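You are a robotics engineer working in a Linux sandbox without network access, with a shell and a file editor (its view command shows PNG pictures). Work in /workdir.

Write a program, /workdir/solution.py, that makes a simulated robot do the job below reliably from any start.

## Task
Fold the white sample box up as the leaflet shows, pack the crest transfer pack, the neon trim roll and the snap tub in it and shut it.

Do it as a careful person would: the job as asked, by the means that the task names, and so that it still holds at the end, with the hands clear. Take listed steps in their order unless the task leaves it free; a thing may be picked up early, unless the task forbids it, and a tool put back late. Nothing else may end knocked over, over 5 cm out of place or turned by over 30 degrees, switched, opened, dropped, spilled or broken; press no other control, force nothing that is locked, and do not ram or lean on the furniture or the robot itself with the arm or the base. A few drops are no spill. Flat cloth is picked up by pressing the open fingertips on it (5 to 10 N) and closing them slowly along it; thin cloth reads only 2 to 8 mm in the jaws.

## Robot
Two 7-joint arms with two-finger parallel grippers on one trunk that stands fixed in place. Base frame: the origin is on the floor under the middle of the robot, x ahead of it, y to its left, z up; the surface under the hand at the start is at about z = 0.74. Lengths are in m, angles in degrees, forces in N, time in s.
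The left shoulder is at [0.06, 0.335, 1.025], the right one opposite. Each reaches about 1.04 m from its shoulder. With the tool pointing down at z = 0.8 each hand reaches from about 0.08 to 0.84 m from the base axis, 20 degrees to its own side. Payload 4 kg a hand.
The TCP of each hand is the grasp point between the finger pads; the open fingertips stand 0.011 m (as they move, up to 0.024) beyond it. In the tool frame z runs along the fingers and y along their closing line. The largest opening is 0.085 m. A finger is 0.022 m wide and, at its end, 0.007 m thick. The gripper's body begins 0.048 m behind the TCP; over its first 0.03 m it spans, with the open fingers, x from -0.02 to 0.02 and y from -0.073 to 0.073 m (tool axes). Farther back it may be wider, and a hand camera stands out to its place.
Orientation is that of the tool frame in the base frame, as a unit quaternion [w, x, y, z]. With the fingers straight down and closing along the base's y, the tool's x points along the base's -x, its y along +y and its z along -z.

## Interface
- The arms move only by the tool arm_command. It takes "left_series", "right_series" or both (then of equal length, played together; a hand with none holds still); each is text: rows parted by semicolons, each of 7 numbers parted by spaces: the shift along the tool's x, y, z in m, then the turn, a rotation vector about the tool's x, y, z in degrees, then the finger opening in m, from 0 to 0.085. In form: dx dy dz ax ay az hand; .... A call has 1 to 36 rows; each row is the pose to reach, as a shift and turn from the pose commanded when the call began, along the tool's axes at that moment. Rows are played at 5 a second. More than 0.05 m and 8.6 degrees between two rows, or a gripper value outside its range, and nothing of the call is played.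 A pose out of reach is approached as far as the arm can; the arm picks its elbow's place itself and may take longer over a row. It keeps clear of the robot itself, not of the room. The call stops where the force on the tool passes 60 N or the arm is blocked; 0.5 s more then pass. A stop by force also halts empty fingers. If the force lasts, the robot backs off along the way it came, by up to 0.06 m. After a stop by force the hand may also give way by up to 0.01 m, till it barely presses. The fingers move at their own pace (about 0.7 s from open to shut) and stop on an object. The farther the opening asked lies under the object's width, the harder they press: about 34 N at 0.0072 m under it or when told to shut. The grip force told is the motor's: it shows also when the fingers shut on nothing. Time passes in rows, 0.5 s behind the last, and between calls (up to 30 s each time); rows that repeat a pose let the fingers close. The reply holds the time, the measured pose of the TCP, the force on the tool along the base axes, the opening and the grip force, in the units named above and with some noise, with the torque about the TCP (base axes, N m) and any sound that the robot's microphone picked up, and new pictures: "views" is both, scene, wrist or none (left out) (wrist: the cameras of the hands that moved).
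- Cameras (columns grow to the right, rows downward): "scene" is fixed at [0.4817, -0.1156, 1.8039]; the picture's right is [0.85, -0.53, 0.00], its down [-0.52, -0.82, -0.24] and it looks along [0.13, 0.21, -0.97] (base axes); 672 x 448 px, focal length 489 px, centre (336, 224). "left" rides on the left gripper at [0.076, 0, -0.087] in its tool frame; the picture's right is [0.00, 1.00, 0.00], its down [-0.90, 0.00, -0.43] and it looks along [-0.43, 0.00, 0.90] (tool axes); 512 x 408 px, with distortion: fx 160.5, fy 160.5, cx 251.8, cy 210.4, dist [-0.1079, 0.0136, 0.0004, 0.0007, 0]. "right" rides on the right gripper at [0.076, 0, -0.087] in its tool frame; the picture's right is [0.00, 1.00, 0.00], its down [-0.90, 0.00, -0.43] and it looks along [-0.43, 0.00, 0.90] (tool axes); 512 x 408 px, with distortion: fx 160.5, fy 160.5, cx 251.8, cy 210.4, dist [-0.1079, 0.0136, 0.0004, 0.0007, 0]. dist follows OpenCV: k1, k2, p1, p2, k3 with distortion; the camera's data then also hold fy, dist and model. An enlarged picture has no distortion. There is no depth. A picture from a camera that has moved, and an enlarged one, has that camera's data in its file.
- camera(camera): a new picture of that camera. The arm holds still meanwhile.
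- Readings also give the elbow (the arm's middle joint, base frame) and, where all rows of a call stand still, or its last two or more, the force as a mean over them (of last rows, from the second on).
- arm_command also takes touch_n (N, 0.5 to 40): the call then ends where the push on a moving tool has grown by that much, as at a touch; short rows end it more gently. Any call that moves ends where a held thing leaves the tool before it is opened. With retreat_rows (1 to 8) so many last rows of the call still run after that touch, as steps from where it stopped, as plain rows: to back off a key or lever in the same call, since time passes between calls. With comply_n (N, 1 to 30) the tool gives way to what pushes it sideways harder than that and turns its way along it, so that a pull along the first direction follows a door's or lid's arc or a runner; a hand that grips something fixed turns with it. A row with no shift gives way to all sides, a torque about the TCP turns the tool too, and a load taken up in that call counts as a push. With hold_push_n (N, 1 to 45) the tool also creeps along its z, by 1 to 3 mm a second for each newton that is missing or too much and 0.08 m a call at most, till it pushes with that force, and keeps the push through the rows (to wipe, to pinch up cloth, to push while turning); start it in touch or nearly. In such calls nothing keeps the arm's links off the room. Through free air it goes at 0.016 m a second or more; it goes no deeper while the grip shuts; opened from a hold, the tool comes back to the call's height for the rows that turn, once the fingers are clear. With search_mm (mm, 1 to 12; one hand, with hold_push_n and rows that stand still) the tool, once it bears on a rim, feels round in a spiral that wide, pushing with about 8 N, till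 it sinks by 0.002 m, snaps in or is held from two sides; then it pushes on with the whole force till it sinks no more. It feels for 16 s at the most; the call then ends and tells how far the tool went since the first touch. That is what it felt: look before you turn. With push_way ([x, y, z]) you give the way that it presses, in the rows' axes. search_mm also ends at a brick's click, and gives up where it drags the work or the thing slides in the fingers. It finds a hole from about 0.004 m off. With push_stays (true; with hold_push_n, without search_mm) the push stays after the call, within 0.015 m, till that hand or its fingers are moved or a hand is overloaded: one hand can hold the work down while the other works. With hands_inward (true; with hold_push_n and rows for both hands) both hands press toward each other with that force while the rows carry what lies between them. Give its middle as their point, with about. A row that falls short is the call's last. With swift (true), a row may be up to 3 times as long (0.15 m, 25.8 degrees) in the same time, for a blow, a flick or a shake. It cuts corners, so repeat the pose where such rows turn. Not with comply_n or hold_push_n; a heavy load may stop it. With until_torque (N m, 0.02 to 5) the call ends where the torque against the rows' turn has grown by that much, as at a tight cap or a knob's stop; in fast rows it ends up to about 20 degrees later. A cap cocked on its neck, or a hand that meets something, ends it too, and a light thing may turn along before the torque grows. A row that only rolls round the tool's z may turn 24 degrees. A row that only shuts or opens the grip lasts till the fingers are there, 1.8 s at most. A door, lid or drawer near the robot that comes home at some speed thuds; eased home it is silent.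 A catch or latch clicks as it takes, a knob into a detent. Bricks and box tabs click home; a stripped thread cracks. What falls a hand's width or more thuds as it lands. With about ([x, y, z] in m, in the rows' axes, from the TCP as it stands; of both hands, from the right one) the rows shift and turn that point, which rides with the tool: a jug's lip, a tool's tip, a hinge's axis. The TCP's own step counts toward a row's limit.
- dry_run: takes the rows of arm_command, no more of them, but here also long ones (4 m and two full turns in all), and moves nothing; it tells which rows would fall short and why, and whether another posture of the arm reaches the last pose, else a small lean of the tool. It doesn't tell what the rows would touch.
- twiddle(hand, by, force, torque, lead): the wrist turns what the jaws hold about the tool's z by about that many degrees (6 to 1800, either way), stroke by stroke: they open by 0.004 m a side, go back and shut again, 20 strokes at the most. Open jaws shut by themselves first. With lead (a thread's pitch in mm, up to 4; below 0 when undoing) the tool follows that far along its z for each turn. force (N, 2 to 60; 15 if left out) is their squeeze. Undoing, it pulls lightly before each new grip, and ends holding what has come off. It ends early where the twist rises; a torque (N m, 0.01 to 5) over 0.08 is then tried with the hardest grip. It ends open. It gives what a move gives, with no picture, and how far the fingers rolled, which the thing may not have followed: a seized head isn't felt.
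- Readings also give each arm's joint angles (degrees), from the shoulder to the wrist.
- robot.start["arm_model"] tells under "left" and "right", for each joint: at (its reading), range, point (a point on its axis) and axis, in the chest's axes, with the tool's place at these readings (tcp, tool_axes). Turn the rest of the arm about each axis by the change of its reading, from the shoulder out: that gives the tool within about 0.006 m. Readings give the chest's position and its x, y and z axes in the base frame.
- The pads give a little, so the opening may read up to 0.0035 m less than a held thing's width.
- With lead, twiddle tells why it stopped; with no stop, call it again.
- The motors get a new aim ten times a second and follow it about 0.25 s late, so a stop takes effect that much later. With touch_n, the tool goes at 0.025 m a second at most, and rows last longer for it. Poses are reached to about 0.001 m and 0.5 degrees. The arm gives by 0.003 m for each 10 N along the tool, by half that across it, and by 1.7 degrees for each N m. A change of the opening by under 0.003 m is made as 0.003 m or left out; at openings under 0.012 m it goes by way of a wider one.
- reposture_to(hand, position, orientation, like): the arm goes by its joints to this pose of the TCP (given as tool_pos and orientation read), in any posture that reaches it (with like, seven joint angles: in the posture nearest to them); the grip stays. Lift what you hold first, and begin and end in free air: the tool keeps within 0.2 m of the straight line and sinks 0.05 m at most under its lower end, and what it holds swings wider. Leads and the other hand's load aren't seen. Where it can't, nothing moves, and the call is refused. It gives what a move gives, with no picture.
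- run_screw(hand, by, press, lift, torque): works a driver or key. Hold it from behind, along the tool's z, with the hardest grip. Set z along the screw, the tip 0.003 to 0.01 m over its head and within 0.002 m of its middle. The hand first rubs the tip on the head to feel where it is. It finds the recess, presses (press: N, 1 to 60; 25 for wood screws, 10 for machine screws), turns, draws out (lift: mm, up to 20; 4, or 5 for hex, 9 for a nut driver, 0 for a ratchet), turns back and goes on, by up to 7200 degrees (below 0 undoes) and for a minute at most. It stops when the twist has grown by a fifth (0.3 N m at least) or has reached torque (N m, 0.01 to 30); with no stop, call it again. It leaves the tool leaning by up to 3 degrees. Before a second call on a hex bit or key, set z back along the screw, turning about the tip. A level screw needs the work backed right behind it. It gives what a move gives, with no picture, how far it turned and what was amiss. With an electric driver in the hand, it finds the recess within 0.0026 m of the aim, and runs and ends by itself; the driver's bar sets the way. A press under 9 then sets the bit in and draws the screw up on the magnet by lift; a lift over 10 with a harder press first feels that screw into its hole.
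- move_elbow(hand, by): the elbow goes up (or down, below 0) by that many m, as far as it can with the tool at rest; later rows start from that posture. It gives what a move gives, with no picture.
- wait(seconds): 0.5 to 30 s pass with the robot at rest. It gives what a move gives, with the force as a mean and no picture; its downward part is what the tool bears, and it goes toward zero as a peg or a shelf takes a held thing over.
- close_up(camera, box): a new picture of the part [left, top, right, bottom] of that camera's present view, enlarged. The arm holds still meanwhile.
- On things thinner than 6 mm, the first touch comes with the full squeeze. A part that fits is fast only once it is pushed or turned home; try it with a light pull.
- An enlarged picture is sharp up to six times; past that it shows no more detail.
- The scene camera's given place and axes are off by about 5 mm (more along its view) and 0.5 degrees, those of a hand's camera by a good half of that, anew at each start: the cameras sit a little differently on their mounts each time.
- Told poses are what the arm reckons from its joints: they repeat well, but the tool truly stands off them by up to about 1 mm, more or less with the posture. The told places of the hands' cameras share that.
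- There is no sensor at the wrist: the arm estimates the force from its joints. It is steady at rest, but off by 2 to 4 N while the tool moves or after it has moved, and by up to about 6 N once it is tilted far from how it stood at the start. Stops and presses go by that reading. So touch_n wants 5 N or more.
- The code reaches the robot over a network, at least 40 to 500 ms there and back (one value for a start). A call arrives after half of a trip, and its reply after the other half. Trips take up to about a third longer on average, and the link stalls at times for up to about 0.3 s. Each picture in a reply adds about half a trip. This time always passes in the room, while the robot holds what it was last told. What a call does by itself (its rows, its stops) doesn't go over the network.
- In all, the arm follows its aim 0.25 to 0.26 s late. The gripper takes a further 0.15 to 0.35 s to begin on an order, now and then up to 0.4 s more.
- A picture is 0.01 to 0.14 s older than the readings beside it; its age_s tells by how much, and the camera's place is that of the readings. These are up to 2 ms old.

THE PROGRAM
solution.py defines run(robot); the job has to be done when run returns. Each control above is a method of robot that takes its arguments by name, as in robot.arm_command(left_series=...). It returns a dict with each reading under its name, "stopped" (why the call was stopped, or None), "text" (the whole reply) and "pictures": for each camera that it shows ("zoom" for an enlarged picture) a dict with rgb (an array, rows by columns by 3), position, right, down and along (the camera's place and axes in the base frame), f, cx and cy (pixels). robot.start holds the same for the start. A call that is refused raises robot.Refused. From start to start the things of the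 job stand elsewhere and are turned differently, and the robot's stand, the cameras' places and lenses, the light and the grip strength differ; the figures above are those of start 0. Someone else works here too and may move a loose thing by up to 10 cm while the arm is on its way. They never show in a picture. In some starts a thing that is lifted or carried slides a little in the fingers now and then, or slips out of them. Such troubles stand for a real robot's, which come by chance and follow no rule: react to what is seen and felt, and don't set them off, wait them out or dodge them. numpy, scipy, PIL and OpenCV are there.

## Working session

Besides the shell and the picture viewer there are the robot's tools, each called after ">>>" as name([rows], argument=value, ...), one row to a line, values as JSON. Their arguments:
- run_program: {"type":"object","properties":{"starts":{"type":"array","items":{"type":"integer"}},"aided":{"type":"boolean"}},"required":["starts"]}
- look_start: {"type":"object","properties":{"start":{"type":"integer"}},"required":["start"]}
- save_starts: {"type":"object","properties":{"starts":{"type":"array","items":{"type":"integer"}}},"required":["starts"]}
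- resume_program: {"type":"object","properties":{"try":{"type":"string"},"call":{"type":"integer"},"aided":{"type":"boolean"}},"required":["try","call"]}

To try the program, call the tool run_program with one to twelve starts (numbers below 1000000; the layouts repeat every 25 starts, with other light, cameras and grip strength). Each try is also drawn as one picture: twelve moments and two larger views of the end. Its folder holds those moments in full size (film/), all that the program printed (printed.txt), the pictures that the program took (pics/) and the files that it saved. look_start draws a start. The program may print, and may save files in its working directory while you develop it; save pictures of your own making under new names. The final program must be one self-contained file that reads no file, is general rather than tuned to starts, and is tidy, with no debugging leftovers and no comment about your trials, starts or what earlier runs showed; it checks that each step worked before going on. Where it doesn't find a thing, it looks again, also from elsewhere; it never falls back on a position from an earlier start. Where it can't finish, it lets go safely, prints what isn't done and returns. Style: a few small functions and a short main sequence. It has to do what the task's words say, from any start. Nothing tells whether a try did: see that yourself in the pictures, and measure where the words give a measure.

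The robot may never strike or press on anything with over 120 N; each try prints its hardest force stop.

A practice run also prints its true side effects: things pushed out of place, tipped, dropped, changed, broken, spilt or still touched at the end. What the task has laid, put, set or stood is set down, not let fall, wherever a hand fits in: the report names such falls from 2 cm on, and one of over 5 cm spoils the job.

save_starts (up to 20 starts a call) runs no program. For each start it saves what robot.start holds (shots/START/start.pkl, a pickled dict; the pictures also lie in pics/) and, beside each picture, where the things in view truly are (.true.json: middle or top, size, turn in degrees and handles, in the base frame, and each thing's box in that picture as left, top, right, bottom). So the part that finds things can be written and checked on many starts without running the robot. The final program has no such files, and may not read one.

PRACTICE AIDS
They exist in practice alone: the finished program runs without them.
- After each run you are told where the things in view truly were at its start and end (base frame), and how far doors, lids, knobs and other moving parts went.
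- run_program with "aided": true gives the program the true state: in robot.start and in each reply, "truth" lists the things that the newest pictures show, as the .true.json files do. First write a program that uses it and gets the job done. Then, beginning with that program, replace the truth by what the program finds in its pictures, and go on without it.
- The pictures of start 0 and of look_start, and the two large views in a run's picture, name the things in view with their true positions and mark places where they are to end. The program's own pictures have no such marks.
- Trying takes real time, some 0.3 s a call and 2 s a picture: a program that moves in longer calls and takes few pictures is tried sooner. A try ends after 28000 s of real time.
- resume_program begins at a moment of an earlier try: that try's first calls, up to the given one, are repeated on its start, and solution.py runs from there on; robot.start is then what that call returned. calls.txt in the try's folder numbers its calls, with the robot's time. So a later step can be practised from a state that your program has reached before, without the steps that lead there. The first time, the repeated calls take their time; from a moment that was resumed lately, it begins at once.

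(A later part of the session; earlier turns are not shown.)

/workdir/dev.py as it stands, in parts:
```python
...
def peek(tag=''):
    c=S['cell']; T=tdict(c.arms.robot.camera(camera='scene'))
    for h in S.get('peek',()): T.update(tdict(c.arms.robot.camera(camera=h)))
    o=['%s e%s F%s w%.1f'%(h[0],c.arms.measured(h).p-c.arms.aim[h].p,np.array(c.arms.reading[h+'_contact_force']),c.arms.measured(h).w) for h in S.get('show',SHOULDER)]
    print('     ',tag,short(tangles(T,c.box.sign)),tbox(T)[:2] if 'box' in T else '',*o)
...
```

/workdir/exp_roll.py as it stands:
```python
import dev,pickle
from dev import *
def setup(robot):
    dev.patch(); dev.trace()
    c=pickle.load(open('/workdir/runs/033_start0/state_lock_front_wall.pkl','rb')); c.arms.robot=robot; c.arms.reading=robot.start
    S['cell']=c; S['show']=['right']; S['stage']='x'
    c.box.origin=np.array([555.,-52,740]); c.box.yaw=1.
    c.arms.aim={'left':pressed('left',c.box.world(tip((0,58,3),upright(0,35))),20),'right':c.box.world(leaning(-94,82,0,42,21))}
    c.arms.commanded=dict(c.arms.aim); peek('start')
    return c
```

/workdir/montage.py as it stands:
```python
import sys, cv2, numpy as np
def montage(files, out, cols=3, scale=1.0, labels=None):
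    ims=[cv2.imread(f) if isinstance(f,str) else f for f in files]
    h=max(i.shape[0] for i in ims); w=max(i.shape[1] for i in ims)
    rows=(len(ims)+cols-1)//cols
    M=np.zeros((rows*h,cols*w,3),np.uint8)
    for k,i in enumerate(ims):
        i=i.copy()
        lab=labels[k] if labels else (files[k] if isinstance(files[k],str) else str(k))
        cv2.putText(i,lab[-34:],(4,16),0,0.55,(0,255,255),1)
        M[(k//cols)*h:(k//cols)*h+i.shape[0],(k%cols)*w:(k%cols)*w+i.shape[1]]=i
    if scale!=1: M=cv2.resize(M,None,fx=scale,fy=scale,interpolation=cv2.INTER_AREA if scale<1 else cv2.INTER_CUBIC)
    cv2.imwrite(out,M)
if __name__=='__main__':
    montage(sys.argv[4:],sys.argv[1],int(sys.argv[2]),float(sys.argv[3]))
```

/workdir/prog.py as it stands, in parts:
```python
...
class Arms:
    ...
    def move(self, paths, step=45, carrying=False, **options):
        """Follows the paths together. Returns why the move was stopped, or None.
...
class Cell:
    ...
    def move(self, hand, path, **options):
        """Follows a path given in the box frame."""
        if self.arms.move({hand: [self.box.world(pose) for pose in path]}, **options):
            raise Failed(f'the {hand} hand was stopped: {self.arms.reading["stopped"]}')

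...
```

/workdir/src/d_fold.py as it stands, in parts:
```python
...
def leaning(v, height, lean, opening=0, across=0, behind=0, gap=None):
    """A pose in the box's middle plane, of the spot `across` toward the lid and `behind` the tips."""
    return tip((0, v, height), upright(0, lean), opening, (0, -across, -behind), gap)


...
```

```bash
cd /workdir && cat src/d_fold.py
```

```text
# ---------------------------------------------------------------- folding

def hold(cell, hand, pose, depth):
    """Presses the shut fingertips down on the card and leaves them there."""
    cell.move(hand, [shifted(pose, 90 * Z), shifted(pose, 9 * Z), pose])
    cell.arms.move({hand: [pressed(hand, cell.box.world(pose), depth)] * 2})


def unhold(cell, hand):
    now = cell.arms.measured(hand)._replace(w=0)
    cell.arms.move({hand: [shifted(now, 6 * Z), shifted(now, 90 * Z)]})


def edge_arc(radius, angle, below=0):
    """Where a panel's outer face is at that radius: how far out from its hinge, and how high."""
    c, s = np.cos(np.radians(angle)), np.sin(np.radians(angle))
    return radius * c + 1.5 * s, 1.5 + radius * s - 1.5 * c - below


class Flange:
    """A panel that is raised by its free edge with the flat of both fingers."""

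    def __init__(self, middle, out, width, facing):
        self.middle, self.out, self.width, self.facing = np.array([*middle, 0.0]), out, width, facing
        self.along = abs(np.cross(Z, out))

    def pose(self, out, height, yaw=0, roll=0):
        R = turn(np.cross(self.out, self.along), yaw) @ turn(np.cross(self.along, Z), roll) @ upright(self.facing)
        corner = upright(self.facing).T @ (-11 * self.out - 26.5 * self.along)
        return tip(self.middle + out * self.out - 26.5 * self.along + height * Z, R, 40, corner)


def lift_edge(cell, hand, flange, preload=6):
    """One finger presses on the edge and lifts it by friction; the other slips under and carries it up."""
    at, r = flange.pose, flange.width
    cell.move(hand, [at(r + 20, 90, 10), at(r + 20, 10, 10)] + [at(r + 20, -5, 10)] * 2)
    cell.move(hand, [at(r + 9.2 - preload, -6, 10)] * 2, step=5)
    path = [at(r + 9.2 - preload, -6, 10, roll) for roll in (3, 5, 7, 7)]
    path += [at(r + 9.2 * k - preload, -6, 10 * k, 7) for k in (0.5, 0, -0.3, -0.3)]
    for angle in np.arange(390 / r, 81, 195 / r):
        k = np.clip((80 - angle) / 40, 0, 1)
        path.append(at(*edge_arc(r - 1.5 - k * (preload - 1.5), angle, 9), -3 * k, 7 * k))
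    path += [at(*edge_arc(r, angle, 12)) for angle in (70, 60, 50, 40, 30)]
    cell.move(hand, path + [at(r + 5, edge_arc(r, 30, 12)[1])])


def crease(cell, hand, flange, angle, dwell):
    """Folds a raised panel past where it is to stand, since the card springs back."""
    at, r = flange.pose, flange.width
    up = [at(*edge_arc(r, a, 12)) for a in range(30, 90, 6)]
    over = [at(*edge_arc(r - 11, a)) for a in np.linspace(90, angle, 8)]
    cell.move(hand, up + over + over[-1:])
    cell.arms.wait(dwell)
    cell.move(hand, over[::-2] + [at(2, r - 9), at(35, r - 9), at(35, 90)])


def fold(cell, hand, name, flange, angle, enough, dwell=7):
    for attempt in range(4):
        lift_edge(cell, hand, flange, 6 + attempt)
        crease(cell, hand, flange, angle, dwell)
        if cell.inspect(hand, flange.middle[1], [name])[name] >= enough:
            return
    raise Failed(f'the {name} does not stay up')


def sweep_ear(cell, hand, side, end, angle):
    """Swings an ear in round its upright hinge with the shut fingers."""
    def at(a, height=10):
        ear = np.array([side, end, 0]) * way(90 + a)
        face = np.array([side, end, 0]) * way(a)
        R = upright(-side * end * (180 - angle) * np.clip((a - 30) / 90, 0, 1))
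        x, y = abs(face @ R[:, :2])
        clear = 1.5 + max(11 * x + 6.5 * y, 8 * x + 14 * y)
        return tip(np.array([90 * side, 78.2 * end, height]) + 43 * ear + clear * face, R)
    cell.move(hand, [at(-15, 90)] * 2 + [at(a) for a in np.linspace(-15, angle, 15)] + [at(angle)])
    cell.arms.wait(7)
    cell.move(hand, [at(a) for a in np.linspace(angle, 65, 5)[1:]] + [at(65, 90)])


def fold_ear(cell, hand, side, end):
    name = f"{'far' if side > 0 else 'near'} {'back' if end > 0 else 'front'} ear"
    for angle in (148, 155, 160):
        sweep_ear(cell, hand, side, end, angle)
        if cell.inspect(hand, 90 * end, [name])[name] >= 65:
            return
    raise Failed(f'the {name} does not stay in')


def fold_sides(cell):
    box = cell.box
    hold(cell, box.lid_hand, tip((0, 35, 3), upright(0, 30)), 20)
    cell.inspect(box.front_hand, -60)
    for name, side in (('far side', 1), ('near side', -1)):
        fold(cell, box.front_hand, name, Flange((86.5 * side, -30), side * U, 48.5, 0), 160, 65)


def fold_ears(cell):
    box = cell.box
    for side in (1, -1):
        fold_ear(cell, box.front_hand, side, -1)
    unhold(cell, box.lid_hand)
    cell.move(box.lid_hand, [tip((0, 170, 130), upright())])
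    hold(cell, box.front_hand, tip((0, -30, 3), upright(0, -30)), 16)
    cell.inspect(box.lid_hand, 120)
    for side in (1, -1):
        fold_ear(cell, box.lid_hand, side, 1)
    unhold(cell, box.front_hand)
    cell.stand_by(box.front_hand)


def roll_front_wall(cell, hand):
    """One finger stands the wall up and rolls it over the ears while the other backs it.

    The hand ends leaning to the lid, so that it pushes the tabs from low down and yet meets the
    wall's top with its pad, not its knuckle. Returns whether the tabs reached their slots.
    """
    def jaw(v, height, lean=0, opening=42, gap=None):
        return leaning(v, height, lean, opening, (gap or opening) / 2, gap=gap)
    rise = [(-160, 42), (-140, 60), (-115, 75), (-94, 82)]
    over = [(-80, 82, -5), (-66, 77, -12), (-55, 68, -20), (-46, 58, -20), (-45, 47, -20), (-46, 62, -20)]
    down = [(-44, 40, -8), (-45, 26, 5), (-49, 16, 15), (-56, 10, 24)]
    cell.move(hand, [jaw(-195, 120), jaw(-195, 40)])
    cell.move(hand, [jaw(*p) for p in rise], step=20)
    cell.move(hand, [jaw(*p) for p in over + down], step=5)
    cell.move(hand, [jaw(-64, 9, 26, 36)] * 4)
    for v in (-73, -76, -79):
        cell.move(hand, [jaw(v, 8, 26, 21, 27)] * 8)
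        seated = cell.arms.measured(hand).w < 30
        if seated:
            break
    cell.move(hand, [jaw(-67, 9, 26, 40)] * 5 + [jaw(-60, 30, 20, 44), jaw(-55, 75, 0, 44)], step=15)
    return seated


def lock_front_wall(cell):
    box, hand = cell.box, cell.box.front_hand
    hold(cell, box.lid_hand, tip((0, 58, 3), upright(0, 35)), 20)
    cell.inspect(hand, -110)
    for attempt in range(4):
        lift_edge(cell, hand, Flange((0, -81.6), -V, 101.4, -90), 5 + attempt)
        cell.move(hand, [tip((0, -205, 110), upright(-90), 54)])
        if cell.inspect(hand, -150, ['front wall'])['front wall'] > 20:
            break
    else:
        raise Failed('the front wall does not come up')
    for _ in range(3):
        if roll_front_wall(cell, hand):
            cell.arms.heard = ''
            cell.move(hand, [tip((0, -76, 75), upright())] * 4)
            hold(cell, hand, tip((0, -76, 51), upright()), 21)
            cell.arms.wait(2)
            unhold(cell, hand)
            box.angles.update(LOCKED)
            if 'click' in cell.arms.heard or cell.inspect(hand, -90, ['front wall'])['front wall'] > 80:
                break
    else:
        raise Failed('the tabs of the front wall do not lock')
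    unhold(cell, box.lid_hand)
    cell.stand_by(box.lid_hand)


def fold_lid_edges(cell):
    """The wings are creased to stand square. The flap is left springy: it holds the lid shut."""
    box, hand = cell.box, cell.box.lid_hand
    cell.inspect(hand, 225)
    cell.move(box.front_hand, [tip((0, 100, 110), upright(0, -30))])
    hold(cell, box.front_hand, tip((0, 175, 3), upright(0, -30)), 22)
    cell.inspect(hand, 240)
    for name, side in (('far wing', 1), ('near wing', -1)):
        fold(cell, hand, name, Flange((82 * side, 225), side * U, 40.5, 0), 162, 76)
    fold(cell, hand, 'flap', Flange((0, 282.6), V, 39.4, 90), 100, 35, dwell=0.5)
    unhold(cell, box.front_hand)
    cell.move(box.front_hand, [tip((0, -60, 130), upright())])


# ---------------------------------------------------------------- the lid

def leaning(v, height, lean, opening=0, across=0, behind=0, gap=None):
    """A pose in the box's middle plane, of the spot `across` toward the lid and `behind` the tips."""
    return tip((0, v, height), upright(0, lean), opening, (0, -across, -behind), gap)


def hold_tray(cell):
    """The front hand presses on the front wall, lying low so that the lid can come down over it."""
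    hold(cell, cell.box.front_hand, leaning(-79, 51, -58, across=-6.5), 10)


def behind_lid(angle, out=0):
    """The side of the shut fingers under the lid's front edge, wall and lid raised as one."""
    v, height, _ = 81.6 * U + 1.5 * V + 201 * way(angle)
    return leaning(v + out, height, 50 - max(0, angle - 25) / 2, across=-13.5, behind=21)


def on_lid(angle):
    """The shut fingertips on the outside of the lid, which is tipped forward by that angle."""
    v, height, _ = 81.6 * U + 49.5 * V + 125 * way(90 + angle) + 1.5 * way(angle)
    return leaning(v, height, 20, across=-6.5)


def astride(angle, up=0, back=0):
    """One finger backs the back wall while the other bears on the lid, tipped forward by that angle."""
    offset = 1.5 + np.array([-1.5, 9.5, 0]) @ way(angle)
    lean = 180 - angle - np.degrees(np.arccos(offset / 85))
    return leaning(83.1 + back, 40 + up, lean, 85, across=42.5)


def pull_lid_up(cell, hand):
    """Lifts the lid by its flap, far enough for a finger to get under it."""
    def at(share, opening, up=22):
        lean = 25 - 62 * share
        v, height, _ = 81.6 * U + 1.5 * V + 48 * way(50 * share) + 153 * way(64 * share) + up * way(90 - lean)
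        return leaning(v, height, lean, opening, gap=3)
    cell.move(hand, [at(0, 40, 90), at(0, 40)] + [at(0, 0)] * 5)
    if cell.arms.measured(hand).w > 1:
        cell.move(hand, [at(k, 0) for k in np.linspace(0, 1, 13)[1:]] + [at(1, 0)] * 15)
        cell.move(hand, [at(k, 0) for k in (0.9, 0.8, 0.7, 0.6, 0.5)] + [at(0.5, 40)] * 5 + [at(0.5, 40, 80)])
    else:
        cell.move(hand, [at(0, 40)] * 5 + [at(0, 40, 90)])


def stand_lid(cell, hand, start):
    """Gets behind the lid and pushes it upright."""
    cell.move(hand, [leaning(365, 150, 30), behind_lid(start, 45), behind_lid(start, 5)])
    cell.move(hand, [behind_lid(a) for a in np.arange(start, 95, 4.8)] + [on_lid(10)])


def raise_lid(cell):
    box, hand = cell.box, cell.box.lid_hand
    for _ in range(3):
        cell.inspect(box.front_hand, -20)
        hold_tray(cell)
        pull_lid_up(cell, hand)
        stand_lid(cell, hand, 12)
        cell.arms.wait(2)
        cell.move(hand, [behind_lid(a) for a in range(90, 30, -10)] + [leaning(365, 150, 30)])
        unhold(cell, box.front_hand)
        if cell.inspect(box.front_hand, -20, ['back wall', 'lid'])['back wall'] > 30:
            return
    raise Failed('the lid does not come up')


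def tuck_flap(cell):
    """One hand brings the lid down while the other pushes the flap in behind the front wall."""
    front, back = cell.box.front_hand, cell.box.lid_hand

    def pusher(v, height):
        return leaning(v, height, -42, across=6.5)
    cell.move(back, [on_lid(a) for a in (20, 30, 45, 55, 63, 63, 50, 35, 20, 10)], step=15)
    cell.move(back, [astride(45, 70, 70)] * 4 + [astride(45, 0, 30), astride(50, 0, 8), astride(63)], step=20)
    cell.move(front, [leaning(-79, 56, -58, across=-6.5), leaning(-115, 58, -58, across=-6.5), pusher(-112, 100)])
    cell.move(back, [astride(68)], step=10)
    cell.move(front, [pusher(*p) for p in ((-93, 90), (-83, 82), (-73, 77), (-65, 76))], step=4)
    for angle, v, height in ((72, -65, 68), (76, -65, 64), (79, -66, 64), (81, -68, 64)):
        cell.move_both([pusher(v, height)], [astride(angle)], step=4)
    cell.move(front, [pusher(-85, 64), leaning(-170, 110, -42)])
    cell.move(back, [astride(a) for a in (84, 87, 89, 91, 92)] + [astride(92, -2)] * 2, step=5)
    cell.arms.wait(8)
    cell.move(back, [astride(92, 0, 3), astride(92, 30, 8), astride(92, 120, 20)], step=15)
```

```bash
cd /workdir && cat src/e_items.py src/f_main.py dev.py build.sh callno.py
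```

```text
# ---------------------------------------------------------------- the three things

Grasp = namedtuple('Grasp', 'hand R width lean')
GRIP_HEIGHT = 7


def nearer_hand(point):
    return 'left' if point[1] > 0 else 'right'


def lean_back(facing, lean):
    return turn(way(facing + 90), -lean) @ upright(facing)


def survey(cell, hand, x, y):
    """Looks over one side of the table and notes the things seen there."""
    cell.travel(hand, tip((x, np.sign(SHOULDER[hand][1]) * y, TABLE + 240), lean_back(0, 25)))
    view = cell.view(hand)
    for thing in THINGS:
        place = find_thing(view, thing)
        if place:
            cell.places[thing] = place
    return view


def search(cell, thing):
    """Looks for a thing from several places, first on the side where it was."""
    last = cell.places.pop(thing, None)
    first = nearer_hand(last.p) if last else 'left'
    for hand in sorted(SHOULDER, key=lambda h: h != first):
        for x, y in ((600, 300), (680, 420), (540, 130), (700, 150)):
            survey(cell, hand, x, y)
            if thing in cell.places:
                return cell.stand_by(hand)
        cell.stand_by(hand)
    raise Failed(f'the {thing.name} is not to be seen')


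def plan_grasp(thing, place):
    """Across the narrow side and upright if the arm reaches; else leaning back about the closing line."""
    hand = nearer_hand(place.p)
    out = outward(hand, place.p)
    ways = [(place.yaw, thing.width), (place.yaw + 90, thing.length)]
    if thing.width == thing.length:
        ways = [(heading(out), thing.width)]
    for (facing, width), lean in product(ways, range(0, 36, 5)):
        facing = heading(out) + wrap(facing - heading(out), 180)
        if np.linalg.norm(out - WRIST * np.sin(np.radians(lean)) * way(facing)) < REACH:
            return Grasp(hand, lean_back(facing, lean), width, lean)
    raise Failed(f'the {thing.name} is out of reach')


def jaws(grasp, point, height, spare):
    """The fingers round a thing that stands at the point, lifted by `height`, `spare` wider than it."""
    low = GRIP_HEIGHT + 11 * np.sin(np.radians(grasp.lean))
    return tip(point + (low + height) * Z, grasp.R, min(85, grasp.width + spare), gap=grasp.width)


def close_in(cell, thing):
    """Brings a hand over a thing and looks again, until the thing is where the hand expects it."""
    for _ in range(6):
        if thing not in cell.places:
            search(cell, thing)
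        place = cell.places[thing]
        grasp = plan_grasp(thing, place)
        hover = jaws(grasp, place.p, thing.height + 25, 28)
        if np.linalg.norm(hover.p - cell.arms.aim[grasp.hand].p) < 60:
            cell.arms.move({grasp.hand: [hover] * 3})
        else:
            cell.travel(grasp.hand, hover)
        seen = find_thing(cell.view(grasp.hand), thing)
        if seen is None:
            search(cell, thing)
            continue
        cell.places[thing] = seen
        if np.linalg.norm(seen.p - place.p) < 3 and abs(wrap(seen.yaw - place.yaw, 180)) < 3:
            return grasp
    raise Failed(f'the {thing.name} does not keep still')


def holding(cell, hand):
    return cell.arms.reading[hand + '_grip_force'] > 5


def pick(cell, thing):
    """Takes hold of a thing. Returns the grasp, or None with the hand open above the place."""
    grasp = close_in(cell, thing)
    hand, point = grasp.hand, cell.places[thing].p
    cell.arms.move({hand: [jaws(grasp, point, thing.height + 8, 28)]})
    if not cell.arms.move({hand: [jaws(grasp, point, 0, 28)]}, touch_n=8):
        cell.arms.move({hand: [jaws(grasp, point, 0, -4)] * 6})
        if holding(cell, hand):
            return grasp
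    let_go(cell, hand, 85)
    return None


def let_go(cell, hand, opening):
    here = cell.arms.aim[hand]._replace(w=min(85, opening))
    cell.arms.move({hand: [here] * 5 + [shifted(here, 60 * Z)]}, step=20)


def deliver(cell, thing, grasp, route, R, height):
    """Carries the held thing along the route at that height and sets it down at its end."""
    hand, start, end = grasp.hand, cell.places[thing].p, route[-1]
    turned = grasp._replace(R=R)
    path = [jaws(grasp, start, height, -4)]
    path += [jaws(turned, point, height + TABLE - point[2], -4) for point in route]
    path += [jaws(turned, end, 14, -4)]
    lost = cell.arms.move({hand: path}, step=30, carrying=True) or not holding(cell, hand)
    if not lost:
        cell.arms.move({hand: [jaws(turned, end, -1, -4)]}, step=3, carrying=True, touch_n=6)
    let_go(cell, hand, grasp.width + 7)
    cell.places[thing] = Place(cell.arms.aim[hand].p * (1, 1, 0) + TABLE * Z, heading(cell.arms.aim[hand].R[:, 0]))
    return not lost


def in_the_way(box, thing, point):
    """Whether a thing stands where the blank will lie or the hands will work."""
    u, v, _ = box.local(point)
    radius = thing.width / 2 if thing.width == thing.length else np.hypot(thing.width, thing.length) / 2
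    return any(abs(u) < half + radius and low - radius < v < high + radius
               for half, low, high in ((185, -150, 290), (95, -235, 375)))


def parking_place(cell, thing, boxes):
    """The nearest free place within easy reach."""
    here = cell.places[thing].p
    others = [place.p for other, place in cell.places.items() if other != thing]
    spots = [np.array([x, y, TABLE]) for x in np.arange(cell.table_edge + 80, 740, 15) for y in range(-470, 471, 15)]
    spots = [p for p in spots if np.linalg.norm(outward(nearer_hand(here), p)) < REACH - 25
             and not any(in_the_way(box, thing, p) for box in boxes)
             and all(np.linalg.norm(p - other) > 105 for other in others)]
    if not spots:
        raise Failed(f'there is no room to put the {thing.name} aside')
    return min(spots, key=lambda p: np.linalg.norm(p - here))


def park(cell, thing, grasp, boxes):
    deliver(cell, thing, grasp, [parking_place(cell, thing, boxes)], grasp.R, 36)


def clear_space(cell, goal):
    """Puts aside whatever stands where the box is to be folded."""
    for thing in THINGS:
        for _ in range(4):
            if thing not in cell.places:
                search(cell, thing)
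            if not in_the_way(goal, thing, cell.places[thing].p):
                break
            grasp = pick(cell, thing)
            if grasp:
                park(cell, thing, grasp, [cell.box, goal])
                cell.stand_by(close_in(cell, thing).hand)
        else:
            raise Failed(f'the {thing.name} could not be put aside')


def is_packed(box, thing, place):
    u, v, _ = box.local(place.p)
    return np.hypot(u - thing.spot[0], v - thing.spot[1]) < 9


def pack(cell, thing):
    box = cell.box
    for _ in range(6):
        grasp = pick(cell, thing)
        if grasp and (grasp.lean or grasp.width != thing.width):
            park(cell, thing, grasp, [box])
        elif grasp:
            behind = box.local(cell.places[thing].p)[1] > 60
            route = [(155, 340, 0), (152, 95, 0), (115, 50, 0)] * bool(behind) + [(*thing.spot, 3)]
            R = box.world(tip(Z, upright(-90))).R
            arrived = deliver(cell, thing, grasp, box.point(route), R, 58)
            seen = find_thing(cell.view(grasp.hand), thing, 3)
            cell.stand_by(grasp.hand)
            if arrived and seen and is_packed(box, thing, seen):
                cell.places[thing] = seen
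                return
            search(cell, thing)
    raise Failed(f'the {thing.name} could not be packed')


# ---------------------------------------------------------------- the whole job

def survey_table(cell):
    for hand, shoulder in SHOULDER.items():
        cell.arms.reposture(hand, Pose(np.array([500, 0.9 * shoulder[1], TABLE + 260]), upright(), 85))
    views = [survey(cell, hand, 600, 240) for hand in SHOULDER]
    cell.box = find_blank(views)
    cell.table_edge = find_table_edge(views)


def calibrate(cell):
    """Looks at the blank with each hand turned three ways, to learn how its camera sits."""
    for hand in SHOULDER:
        cell.stand_by(hand)
    for hand, v in ((cell.box.front_hand, -40), (cell.box.lid_hand, 130)):
        point = cell.box.point((0, v, 150))
        point[0] = min(point[0], 620)
        views = []
        for facing in (-90, 0, 90):
            cell.arms.move({hand: [tip(point, upright(facing))] * 4})
            views.append(cell.view(hand))
        cell.mounts[hand] = fit_mount(cell.box, views)
        cell.stand_by(hand)


def folding_place(cell):
    """Square to the table's edge, the near side overhanging, where the fewest things are in the way."""
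    sign = cell.box.sign
    boxes = [Box((cell.table_edge + 95, -sign * y), 0, sign) for y in (55, 65, 45, 75, 35, 80, 30)]
    return min(boxes, key=lambda box: sum(in_the_way(box, thing, at.p) for thing, at in cell.places.items()))


def drag_blank(cell, goal):
    """Both hands press on the blank and pull it along; it lags, so they go a little too far."""
    box = cell.box

    def fingers(share, height):
        at = Box(box.origin + share * (goal.origin - box.origin), box.yaw * (1 - share), box.sign)
        poses = {}
        for hand, spot in ((box.front_hand, (15, -105, 0)), (box.lid_hand, (15, 225, 0))):
            R = lean_back(heading(outward(hand, box.point(spot))), 20)
            poses[hand] = pressed(hand, tip(at.point(spot) + max(height, 3) * Z, R, spot=(-11, 0, 0)), max(0, 3 - height))
        return poses

    def follow(stages, **options):
        cell.arms.move({hand: [fingers(*stage)[hand] for stage in stages] for hand in SHOULDER}, **options)
    follow([(0, 110), (0, 12)])
    follow([(0, -6)], step=6)
    follow([(share, -6) for share in np.linspace(0, 1.2, 7)[1:]], step=15)
    follow([(1.2, 10), (1.2, 110)])


def place_blank(cell):
    goal = folding_place(cell)
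    clear_space(cell, goal)
    for _ in range(6):
        cell.inspect(cell.box.front_hand, -60)
        du, dv, _ = cell.box.origin - goal.origin
        if abs(du) < 6 and abs(dv) < 10 and abs(cell.box.yaw) < 2.5:
            return cell.stand_by(cell.box.front_hand)
        drag_blank(cell, goal)
        cell.box.origin, cell.box.yaw = goal.origin, goal.yaw
    raise Failed('the blank could not be brought within reach')


def pack_all(cell):
    for hand in SHOULDER:
        cell.stand_by(hand)
    for thing in THINGS:
        pack(cell, thing)


def shut_lid(cell):
    box = cell.box
    for _ in range(3):
        cell.inspect(box.front_hand, -40, ['back wall', 'lid'])
        hold_tray(cell)
        stand_lid(cell, box.lid_hand, 36)
        tuck_flap(cell)
        cell.stand_by(box.lid_hand)
        cell.arms.wait(5)
        angles = cell.inspect(box.front_hand, -60, ['lid'])
        if angles['lid'] > 84:
            return
    raise Failed('the lid does not stay shut')


def withdraw(cell):
    for hand in SHOULDER:
        cell.stand_by(hand)


STEPS = [survey_table, calibrate, place_blank, fold_sides, fold_ears, lock_front_wall, fold_lid_edges, raise_lid,
         pack_all, shut_lid, withdraw]
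"""Aided harness: truth instead of vision, with logging."""
import sys,pickle,glob,traceback,numpy as np
import prog as P
from prog import *
np.set_printoptions(precision=1,suppress=True,linewidth=170)
LOG=[]; S={}
def tdict(r): return {t['name'].replace('white sample box','').strip() or 'box':t for t in r.get('truth',[])}
def tangles(T,sign):
    m={'left':'near','right':'far'} if sign>0 else {'left':'far','right':'near'}
    A={}
    for k,t in T.items():
        if 'now' in t:
            w=k.replace('lid wing','wing').replace('lid flap','flap').split(); w[0]=m.get(w[0],w[0]); A[' '.join(w)]=t['now']
    return A
def short(A): return ' '.join('%s=%.0f'%(k if k in('lid','flap') else ''.join(x[0] for x in k.split()) + ('g' if 'wing' in k else ''),A[k]) for k in P.PANELS if k in A and abs(A[k])>.5)
def tbox(T):
    t=T['box']; c=1000*np.array(t['centre']); yaw=t['yaw']; sign=1 if abs(wrap(yaw))<90 else -1
    return c,wrap(yaw,180),sign
class View:
    def __init__(s,r,hand,mount):
        s.T=tdict(r); s.hand=hand
        if 'box' not in s.T or True:
            s.T={**tdict(S['cell'].arms.robot.camera(camera='scene')),**s.T}
        c=S['cell']; LOG.append(dict(stage=S['stage'],hand=hand,time=c.arms.reading['time'],pic=r['pictures'][hand],T=s.T,aims=dict(c.arms.aim),meas={h:c.arms.measured(h) for h in SHOULDER},names=None,prior=pickle.loads(pickle.dumps(c.box))))
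def observe_box(box,view,names):
    LOG[-1]['names']=list(names)
    c,yaw,sign=tbox(view.T); box.origin=np.array([c[0],c[1],TABLE]); box.yaw=yaw
    A=tangles(view.T,sign); box.angles.update(A)
    print('   seen t=%.0f'%LOG[-1]['time'],list(names),c[:2],yaw,short(A))
def find_blank(views):
    return Box(*tbox(views[0].T))
def find_thing(view,thing,floor=0):
    t=view.T.get(thing.name)
    if t is None: return None
    c=1000*np.array(t['centre']); print('   thing',thing.name,c,t['yaw'],t['tilt'])
    return Place(np.array([c[0],c[1],TABLE+floor]),t['yaw']+90 if thing.width!=thing.length else 0)
def patch():
    P.View=View; P.observe_box=observe_box; P.find_blank=find_blank; P.find_thing=find_thing
    P.find_table_edge=lambda v:455.; P.fit_mount=lambda b,v:np.zeros(6)
def trace():
    play=Arms.play
    def logged(s,rows,options):
        want={h:r[-1] for h,r in rows.items()}
        st=play(s,rows,options)
        o=[]
        for h in SHOULDER:
            m=s.measured(h); e=m.p-s.aim[h].p; F=np.array(s.reading[h+'_contact_force'])
            if np.linalg.norm(e)>3 or np.linalg.norm(F)>7 or S.get('verbose'): o.append('%s e%s F%s w%.1f'%(h[0],e,F,m.w))
        heard=[l for l in s.reading['text'].split('\n') if l.startswith('heard')]
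        fr=[f.name for f in traceback.extract_stack() if f.filename.endswith('prog.py') and f.name not in('move','play','travel')][-1:]
        open('trace.txt','a').write('t=%.1f %s %s %s %s\n'%(s.reading['time'],fr,' | '.join(o),st or '',heard or ''))
        if st or heard: print('   t=%.1f'%s.reading['time'],fr,(st or '')[:70],heard or '')
        return st
    Arms.play=logged
def save(cell,name):
    r=cell.arms.robot; cell.arms.robot=None; rd=cell.arms.reading; cell.arms.reading={k:v for k,v in rd.items() if k!='pictures'}
    pickle.dump(cell,open('state_%s.pkl'%name,'wb')); cell.arms.robot=r; cell.arms.reading=rd
def run_steps(robot,src=None,first=None,last=None):
    names=[f.__name__ for f in P.STEPS]
    if src:
        cell=pickle.load(open(glob.glob('/workdir/runs/%s*/state_%s.pkl'%(src,first))[0],'rb')); cell.arms.robot=robot; cell.arms.reading=robot.start
    else: cell=Cell(robot)
    S['cell']=cell
    try:
        for f in P.STEPS[names.index(first) if first else 0:names.index(last)+1 if last else None]:
            S['stage']=f.__name__; print('==',f.__name__,'t=%.1f'%cell.arms.reading['time']); save(cell,f.__name__)
            f(cell)
        print('DONE t=%.0f'%cell.arms.reading['time'])
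    except Exception: traceback.print_exc(limit=-3,file=sys.stdout)
    finally: pickle.dump(LOG,open('log.pkl','wb'))
    return cell
def peek(tag=''):
    c=S['cell']; T=tdict(c.arms.robot.camera(camera='scene'))
    for h in S.get('peek',()): T.update(tdict(c.arms.robot.camera(camera=h)))
    o=['%s e%s F%s w%.1f'%(h[0],c.arms.measured(h).p-c.arms.aim[h].p,np.array(c.arms.reading[h+'_contact_force']),c.arms.measured(h).w) for h in S.get('show',SHOULDER)]
    print('     ',tag,short(tangles(T,c.box.sign)),tbox(T)[:2] if 'box' in T else '',*o)
def stepwise(*callers):
    """play the paths of these functions pose by pose and print the truth"""
    move=Cell.move
    def slow(s,hand,path,**o):
        if traceback.extract_stack()[-2].name not in callers: return move(s,hand,path,**o)
        i=0
        while i<len(path):
            j=i+1
            while j<len(path) and path[j] is path[i]: j+=1
            move(s,hand,path[i:j],**o); S['show']=[hand]; peek(path[i].p[1:]); i=j
    Cell.move=slow
def after(*callers):
    """print the truth after each move of these functions"""
    move=Cell.move
    def told(s,hand,path,**o):
        move(s,hand,path,**o)
        if traceback.extract_stack()[-2].name in callers: S['show']=[hand]; peek(path[-1].p[1:])
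    Cell.move=told
#!/bin/bash
cd /workdir; cat src/a_arms.py src/b_box.py src/c_vision.py src/c2_cell.py src/d_fold.py src/e_items.py src/f_main.py > prog.py; python3 -c "import prog"
import sys,glob,re
run,step=sys.argv[1:3]
d=glob.glob(f'/workdir/runs/{run}*')[0]
t=float(re.search(r'== %s t=([\d.]+)'%step,open(d+'/printed.txt').read()).group(1))
L=open(d+'/calls.txt').read().split('\n')
print(d,t)
for l in L:
    m=re.findall(r'[\d.]+',l)
    if len(m)>1 and abs(float(m[1])-t)<4: print(l[:100])
```

>>> resume_program(try="runs/033_start0", call=137, aided=true)

```text
start 0: the program ran to its end; ended at 362 s after 16 calls; force stops 0; side effects: sample box is still touched; picture: runs/034_start0/film.png
truly, at the start (base frame, m): white sample box middle [0.612, -0.028, 0.741], turned -17.0 degrees; crest transfer pack middle [0.583, 0.423, 0.751], turned 141.0 degrees; white sample box inside top [0.613, -0.026, 0.743], turned -17.0 degrees; neon trim roll middle [0.572, -0.278, 0.752], turned 64.0 degrees; snap tub middle [0.714, -0.339, 0.755], turned -26.0 degrees; white sample box left back ear middle [0.537, 0.105, 0.741], turned to 0.0 degrees (shut 90.0, open 0.0); white sample box left lid wing middle [0.576, 0.202, 0.741], turned to 0.0 degrees (shut 90.0, open 0.0); white sample box back wall middle [0.643, 0.074, 0.741], turned to -0.0 degrees (shut 90.0, open 0.0); white sample box lid middle [0.671, 0.17, 0.741], turned to 0.0 degrees (shut 90.0, open 0.0); white sample box left side middle [0.506, 0.004, 0.741], turned to 0.0 degrees (shut 90.0, open 0.0); white sample box inner wall middle [0.566, -0.181, 0.741], turned to 0.0 degrees (shut 90.0, open 0.0); white sample box wall top middle [0.574, -0.155, 0.741], turned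 to -0.0 degrees (shut 90.0, open 0.0); white sample box front wall middle [0.582, -0.129, 0.741], turned to -0.0 degrees (shut 90.0, open 0.0); white sample box left front ear middle [0.475, -0.099, 0.741], turned to -0.0 degrees (shut 90.0, open 0.0); white sample box lid flap middle [0.699, 0.262, 0.741], turned to 0.0 degrees (shut 90.0, open 0.0); white sample box right lid wing middle [0.769, 0.144, 0.741], turned to 0.0 degrees (shut 90.0, open 0.0)
truly, at the end (base frame, m): white sample box middle [0.555, -0.052, 0.741], turned 1.0 degrees; crest transfer pack middle [0.583, 0.423, 0.751], turned 141.0 degrees; white sample box inside top [0.555, -0.05, 0.743], turned 1.0 degrees; neon trim roll middle [0.566, -0.321, 0.752], turned 64.0 degrees; snap tub middle [0.714, -0.339, 0.755], turned -26.0 degrees; white sample box inner wall middle [0.556, -0.141, 0.799], turned to 37.6 degrees (shut 90.0, open 0.0); white sample box back wall middle [0.553, 0.054, 0.742], turned to 0.1 degrees (shut 90.0, open 0.0); white sample box wall top middle [0.556, -0.162, 0.783], turned to 56.9 degrees (shut 90.0, open 0.0); white sample box left back ear middle [0.493, 0.025, 0.766], turned to 89.9 degrees (shut 90.0, open 0.0); white sample box right back ear middle [0.615, 0.028, 0.768], turned to 89.4 degrees (shut 90.0, open 0.0); white sample box front wall middle [0.556, -0.148, 0.761], turned to 51.9 degrees (shut 90.0, open 0.0); white sample box right front ear middle [0.615, -0.129, 0.768], turned to 89.2 degrees (shut 90.0, open 0.0); white sample box left front ear middle [0.498, -0.131, 0.766], turned to 89.3 degrees (shut 90.0, open 0.0); white sample box left side middle [0.467, -0.053, 0.766], turned to 88.1 degrees (shut 90.0, open 0.0); white sample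 box right side middle [0.643, -0.05, 0.766], turned to 85.0 degrees (shut 90.0, open 0.0); white sample box lid middle [0.551, 0.154, 0.742], turned to -0.1 degrees (shut 90.0, open 0.0)
truly, parts that move: white sample box left back ear turns from 90 (shut) to 0 (open) degrees: 0 at the start, 0 to 90 on the way, 89.9 at the end; white sample box left lid wing turns from 90 (shut) to 0 (open) degrees: 0 at the start, 0 to 0 on the way, 0 at the end; white sample box back wall turns from 90 (shut) to 0 (open) degrees: -0 at the start, -0 to 0.1 on the way, 0.1 at the end; white sample box lid turns from 90 (shut) to 0 (open) degrees: 0 at the start, -0.1 to 0 on the way, -0.1 at the end; white sample box left side turns from 90 (shut) to 0 (open) degrees: 0 at the start, 0 to 90.6 on the way, 88.1 at the end; white sample box inner wall turns from 90 (shut) to 0 (open) degrees: 0 at the start, 0 to 67 on the way, 37.6 at the end; white sample box wall top turns from 90 (shut) to 0 (open) degrees: -0 at the start, -0 to 98.3 on the way, 56.9 at the end; white sample box front wall turns from 90 (shut) to 0 (open) degrees: -0 at the start, -0 to 90.7 on the way, 51.9 at the end
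      start fw=82 wt=16 iw=5 fs=81 ffe=90 fbe=89 ns=86 nfe=93 nbe=90 (array([555., -52., 741.]), 1.0) r e[ 0.6 -0.2 -0.1] F[-0.6 -1.4  1.4] w41.6
      [-63.5  25.3] fw=90 wt=98 iw=54 fs=91 ffe=92 fbe=89 ns=91 nfe=92 nbe=90 (array([555., -51., 741.]), 1.0) r e[1.2 0.7 2.9] F[-1.4 -0.7  7.8] w48.8
      [-63.5  27.3] fw=90 wt=98 iw=55 fs=91 ffe=90 fbe=89 ns=91 nfe=91 nbe=90 (array([555., -51., 741.]), 1.0) r e[1.2 0.5 0.7] F[ 0.1 -0.2  3.5] w48.8
      [-67.5  29. ] fw=89 wt=98 iw=61 fs=91 ffe=90 fbe=89 ns=91 nfe=90 nbe=90 (array([555., -52., 741.]), 1.0) r e[1.4 2.6 1.7] F[1.2 3.1 4.9] w44.9
      [-71.5  30.7] fw=89 wt=97 iw=62 fs=91 ffe=90 fbe=89 ns=91 nfe=90 nbe=90 (array([555., -52., 741.]), 1.0) r e[1.2 5.3 4.5] F[0.5 5.6 8.1] w41.6
      [-79.   33.7] fw=89 wt=94 iw=65 fs=90 ffe=90 fbe=89 ns=91 nfe=90 nbe=90 (array([555., -52., 741.]), 1.0) r e[ 1.6  4.9 11.6] F[-3.9  2.4 22.1] w19.2
      [-81.   36.7] fw=89 wt=93 iw=67 fs=90 ffe=90 fbe=89 ns=90 nfe=90 nbe=90 (array([555., -52., 741.]), 1.0) r e[1.7 6.7 8.6] F[-1.4  6.8 13.4] w19.2
      [-78.   94.3] fw=52 wt=57 iw=38 fs=85 ffe=89 fbe=89 ns=88 nfe=89 nbe=90 (array([555., -52., 741.]), 1.0) r e[ 1.4 -0.6 -0.5] F[ 1.9 -0.7  0.2] w26.0
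```

```bash
cd /workdir && cat > solution.py <<'EOF'
import sys; sys.path.insert(0,'/workdir')
from exp_roll import *
import cv2
def run(robot):
    c=setup(robot); h='right'; n=[0]
    def jaw(v,z,lean=0,opening=45,gap=None): return leaning(v,z,lean,opening,(gap or opening)/2,gap=gap)
    def go(path,**k):
        c.move(h,path,**k); peek(path[-1].p[1:]); print(c.arms.reading['right_grip_force'])
        p=robot.close_up(camera='right',box=[152,150,352,330])['pictures']['zoom']['rgb']; cv2.imwrite('z%d.png'%n[0],p[:,:,::-1]); n[0]+=1
    over=[(-80,82,-5),(-66,77,-12),(-54,68,-20),(-44,58,-20),(-43,47,-20),(-44,62,-20)]
    go([jaw(*p) for p in over],step=5)
    go([jaw(*p) for p in [(-42,40,-12)]],step=5)
    go([jaw(*p) for p in [(-41,25,-4)]],step=5)
    go([jaw(*p) for p in [(-41,14,0)]],step=5)
    go([jaw(*p) for p in [(-41,4,0)]],step=5)
    go([jaw(-58,6.5,0,27)]*3)
EOF
```

```text
(no output)
```

>>> resume_program(try="runs/033_start0", call=137, aided=true)

```text
start 0: the program ran to its end; ended at 357 s after 19 calls; force stops 0; side effects: sample box is still touched; sample box front is still touched; sample box inner is still touched; picture: runs/035_start0/film.png
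truly, at the start (base frame, m): white sample box middle [0.612, -0.028, 0.741], turned -17.0 degrees; crest transfer pack middle [0.583, 0.423, 0.751], turned 141.0 degrees; white sample box inside top [0.613, -0.026, 0.743], turned -17.0 degrees; neon trim roll middle [0.572, -0.278, 0.752], turned 64.0 degrees; snap tub middle [0.714, -0.339, 0.755], turned -26.0 degrees; white sample box left back ear middle [0.537, 0.105, 0.741], turned to 0.0 degrees (shut 90.0, open 0.0); white sample box left lid wing middle [0.576, 0.202, 0.741], turned to 0.0 degrees (shut 90.0, open 0.0); white sample box back wall middle [0.643, 0.074, 0.741], turned to -0.0 degrees (shut 90.0, open 0.0); white sample box lid middle [0.671, 0.17, 0.741], turned to 0.0 degrees (shut 90.0, open 0.0); white sample box left side middle [0.506, 0.004, 0.741], turned to 0.0 degrees (shut 90.0, open 0.0); white sample box inner wall middle [0.566, -0.181, 0.741], turned to 0.0 degrees (shut 90.0, open 0.0); white sample box wall top middle [0.574, -0.155, 0.741], turned to -0.0 degrees (shut 90.0, open 0.0); white sample box front wall middle [0.582, -0.129, 0.741], turned to -0.0 degrees (shut 90.0, open 0.0); white sample box left front ear middle [0.475, -0.099, 0.741], turned to -0.0 degrees (shut 90.0, open 0.0); white sample box lid flap middle [0.699, 0.262, 0.741], turned to 0.0 degrees (shut 90.0, open 0.0); white sample box right lid wing middle [0.769, 0.144, 0.741], turned to 0.0 degrees (shut 90.0, open 0.0)
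truly, at the end (base frame, m): white sample box middle [0.555, -0.052, 0.741], turned 1.0 degrees; crest transfer pack middle [0.583, 0.423, 0.751], turned 141.0 degrees; white sample box inside top [0.555, -0.05, 0.743], turned 1.0 degrees; neon trim roll middle [0.566, -0.321, 0.752], turned 64.0 degrees; snap tub middle [0.714, -0.339, 0.755], turned -26.0 degrees; white sample box inner wall middle [0.556, -0.118, 0.767], turned to 61.0 degrees (shut 90.0, open 0.0); white sample box front wall middle [0.556, -0.134, 0.766], turned to 88.7 degrees (shut 90.0, open 0.0); white sample box wall top middle [0.556, -0.131, 0.789], turned to 97.6 degrees (shut 90.0, open 0.0); white sample box back wall middle [0.553, 0.054, 0.741], turned to 0.0 degrees (shut 90.0, open 0.0); white sample box right front ear middle [0.613, -0.129, 0.765], turned to 89.6 degrees (shut 90.0, open 0.0); white sample box right back ear middle [0.613, 0.028, 0.765], turned to 89.4 degrees (shut 90.0, open 0.0); white sample box left back ear middle [0.494, 0.026, 0.765], turned to 90.0 degrees (shut 90.0, open 0.0); white sample box left front ear middle [0.499, -0.131, 0.765], turned to 89.6 degrees (shut 90.0, open 0.0); white sample box right side middle [0.641, -0.05, 0.766], turned to 91.1 degrees (shut 90.0, open 0.0); white sample box left side middle [0.469, -0.053, 0.766], turned to 91.2 degrees (shut 90.0, open 0.0); white sample box lid middle [0.551, 0.155, 0.741], turned to -0.0 degrees (shut 90.0, open 0.0)
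truly, parts that move: white sample box left back ear turns from 90 (shut) to 0 (open) degrees: 0 at the start, 0 to 90 on the way, 90 at the end; white sample box left lid wing turns from 90 (shut) to 0 (open) degrees: 0 at the start, 0 to 0 on the way, 0 at the end; white sample box back wall turns from 90 (shut) to 0 (open) degrees: -0 at the start, -0 to -0 on the way, 0 at the end; white sample box lid turns from 90 (shut) to 0 (open) degrees: 0 at the start, 0 to 0 on the way, -0 at the end; white sample box left side turns from 90 (shut) to 0 (open) degrees: 0 at the start, 0 to 91.2 on the way, 91.2 at the end; white sample box inner wall turns from 90 (shut) to 0 (open) degrees: 0 at the start, 0 to 61 on the way, 61 at the end; white sample box wall top turns from 90 (shut) to 0 (open) degrees: -0 at the start, -0 to 98.9 on the way, 97.6 at the end; white sample box front wall turns from 90 (shut) to 0 (open) degrees: -0 at the start, -0 to 90.7 on the way, 88.7 at the end
      start fw=82 wt=16 iw=5 fs=81 ffe=90 fbe=89 ns=86 nfe=93 nbe=90 (array([555., -52., 741.]), 1.0) r e[ 0.6 -0.2 -0.1] F[-0.6 -1.4  1.4] w41.6
      [-72.8  75.2] fw=91 wt=61 iw=7 fs=86 ffe=96 fbe=89 ns=86 nfe=97 nbe=90 (array([555., -51., 741.]), 1.0) r e[ 0.6 -1.1 -0.1] F[ 2.1 -1.4  1.9] w46.0
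0.1
      [-68.6  57.1] fw=91 wt=88 iw=13 fs=90 ffe=97 fbe=89 ns=90 nfe=97 nbe=90 (array([555., -51., 741.]), 1.0) r e[0.9 0.7 2.8] F[-0.6 -1.3  5.4] w46.4
1.0
      [-65.   45.6] fw=91 wt=99 iw=22 fs=91 ffe=94 fbe=89 ns=91 nfe=94 nbe=90 (array([555., -51., 741.]), 1.0) r e[1.  2.4 3.3] F[-0.4  0.2  6.1] w48.0
2.8
      [-63.5  36.3] fw=91 wt=99 iw=38 fs=91 ffe=92 fbe=89 ns=91 nfe=92 nbe=90 (array([555., -52., 741.]), 1.0) r e[1.  1.3 3.6] F[-0.8  0.8  7.6] w47.6
3.5
      [-63.5  26.3] fw=90 wt=99 iw=52 fs=91 ffe=91 fbe=89 ns=91 nfe=91 nbe=90 (array([555., -52., 741.]), 1.0) r e[1.4 0.9 3.7] F[-2.5 -0.6  9. ] w49.1
5.6
      [-71.5  30.7] fw=89 wt=98 iw=61 fs=91 ffe=90 fbe=89 ns=91 nfe=90 nbe=90 (array([555., -52., 741.]), 1.0) r e[1.2 5.5 3.2] F[0.1 6.9 6.7] w43.2
22.0
```

```bash
cd /workdir && python3 montage.py view/m0.png 3 0.8 runs/035_start0/z{0,1,2,3,4,5}.png
```

```text
(no output)
```

View /workdir/view/m0.png

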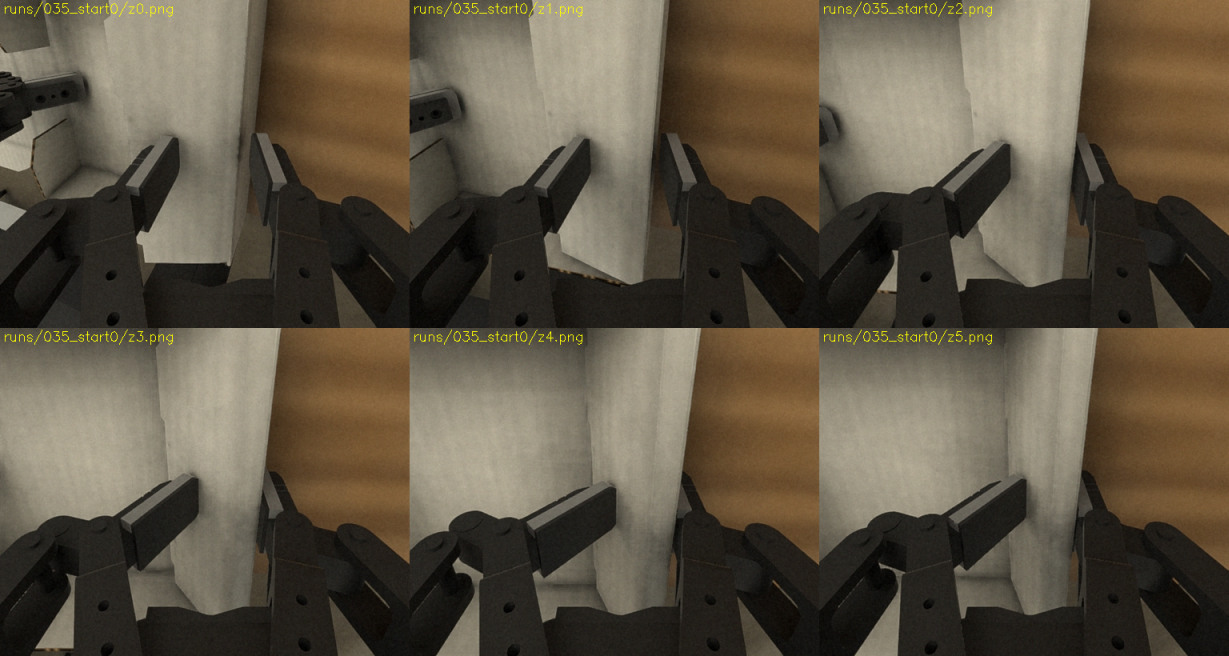

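```bash
cd /workdir
cat > solution.py <<'EOF'
import sys; sys.path.insert(0,'/workdir')
from exp_roll import *
import cv2
def run(robot):
    c=setup(robot); h='right'; n=[0]
    def jaw(v,z,lean=0,opening=50,gap=None): return leaning(v,z,lean,opening,(gap or opening)/2,gap=gap)
    def arc(T,r,lean):
        v,z,_=np.array([-74.8,48.6,0])+r*way(90-T)+1.5*way(180-T)
        return jaw(v,z,lean,(v+83.1)/np.cos(np.radians(lean)))
    def go(path,**k):
        c.move(h,path,**k); peek(path[-1].p[1:]); print(c.arms.reading['right_grip_force'],path[-1].w)
        p=robot.close_up(camera='right',box=[152,150,352,330])['pictures']['zoom']['rgb']; cv2.imwrite('z%d.png'%n[0],p[:,:,::-1]); n[0]+=1
    over=[(-80,82,-5),(-66,77,-12),(-54,68,-20),(-44,58,-25),(-42,47,-28),(-41,62,-28),(-39,70,-28)]
    go([jaw(*p) for p in over],step=5)
    go([jaw(-36.5,58,-28),arc(90,39,-28),arc(105,39,-27)],step=3)
    go([arc(120,39,-25),arc(132,39,-22)],step=3)
    go([arc(141,41,-17),arc(149,43,-10)],step=2)
    go([arc(156,46,0)]*3,step=2)
    go([jaw(-66,6,0,0,17)]*8)
    go([jaw(-70,8,-4,0,13)]*8)
    go([jaw(-73,8,-2,0,10)]*8)
EOF
```

```text
(no output)
```

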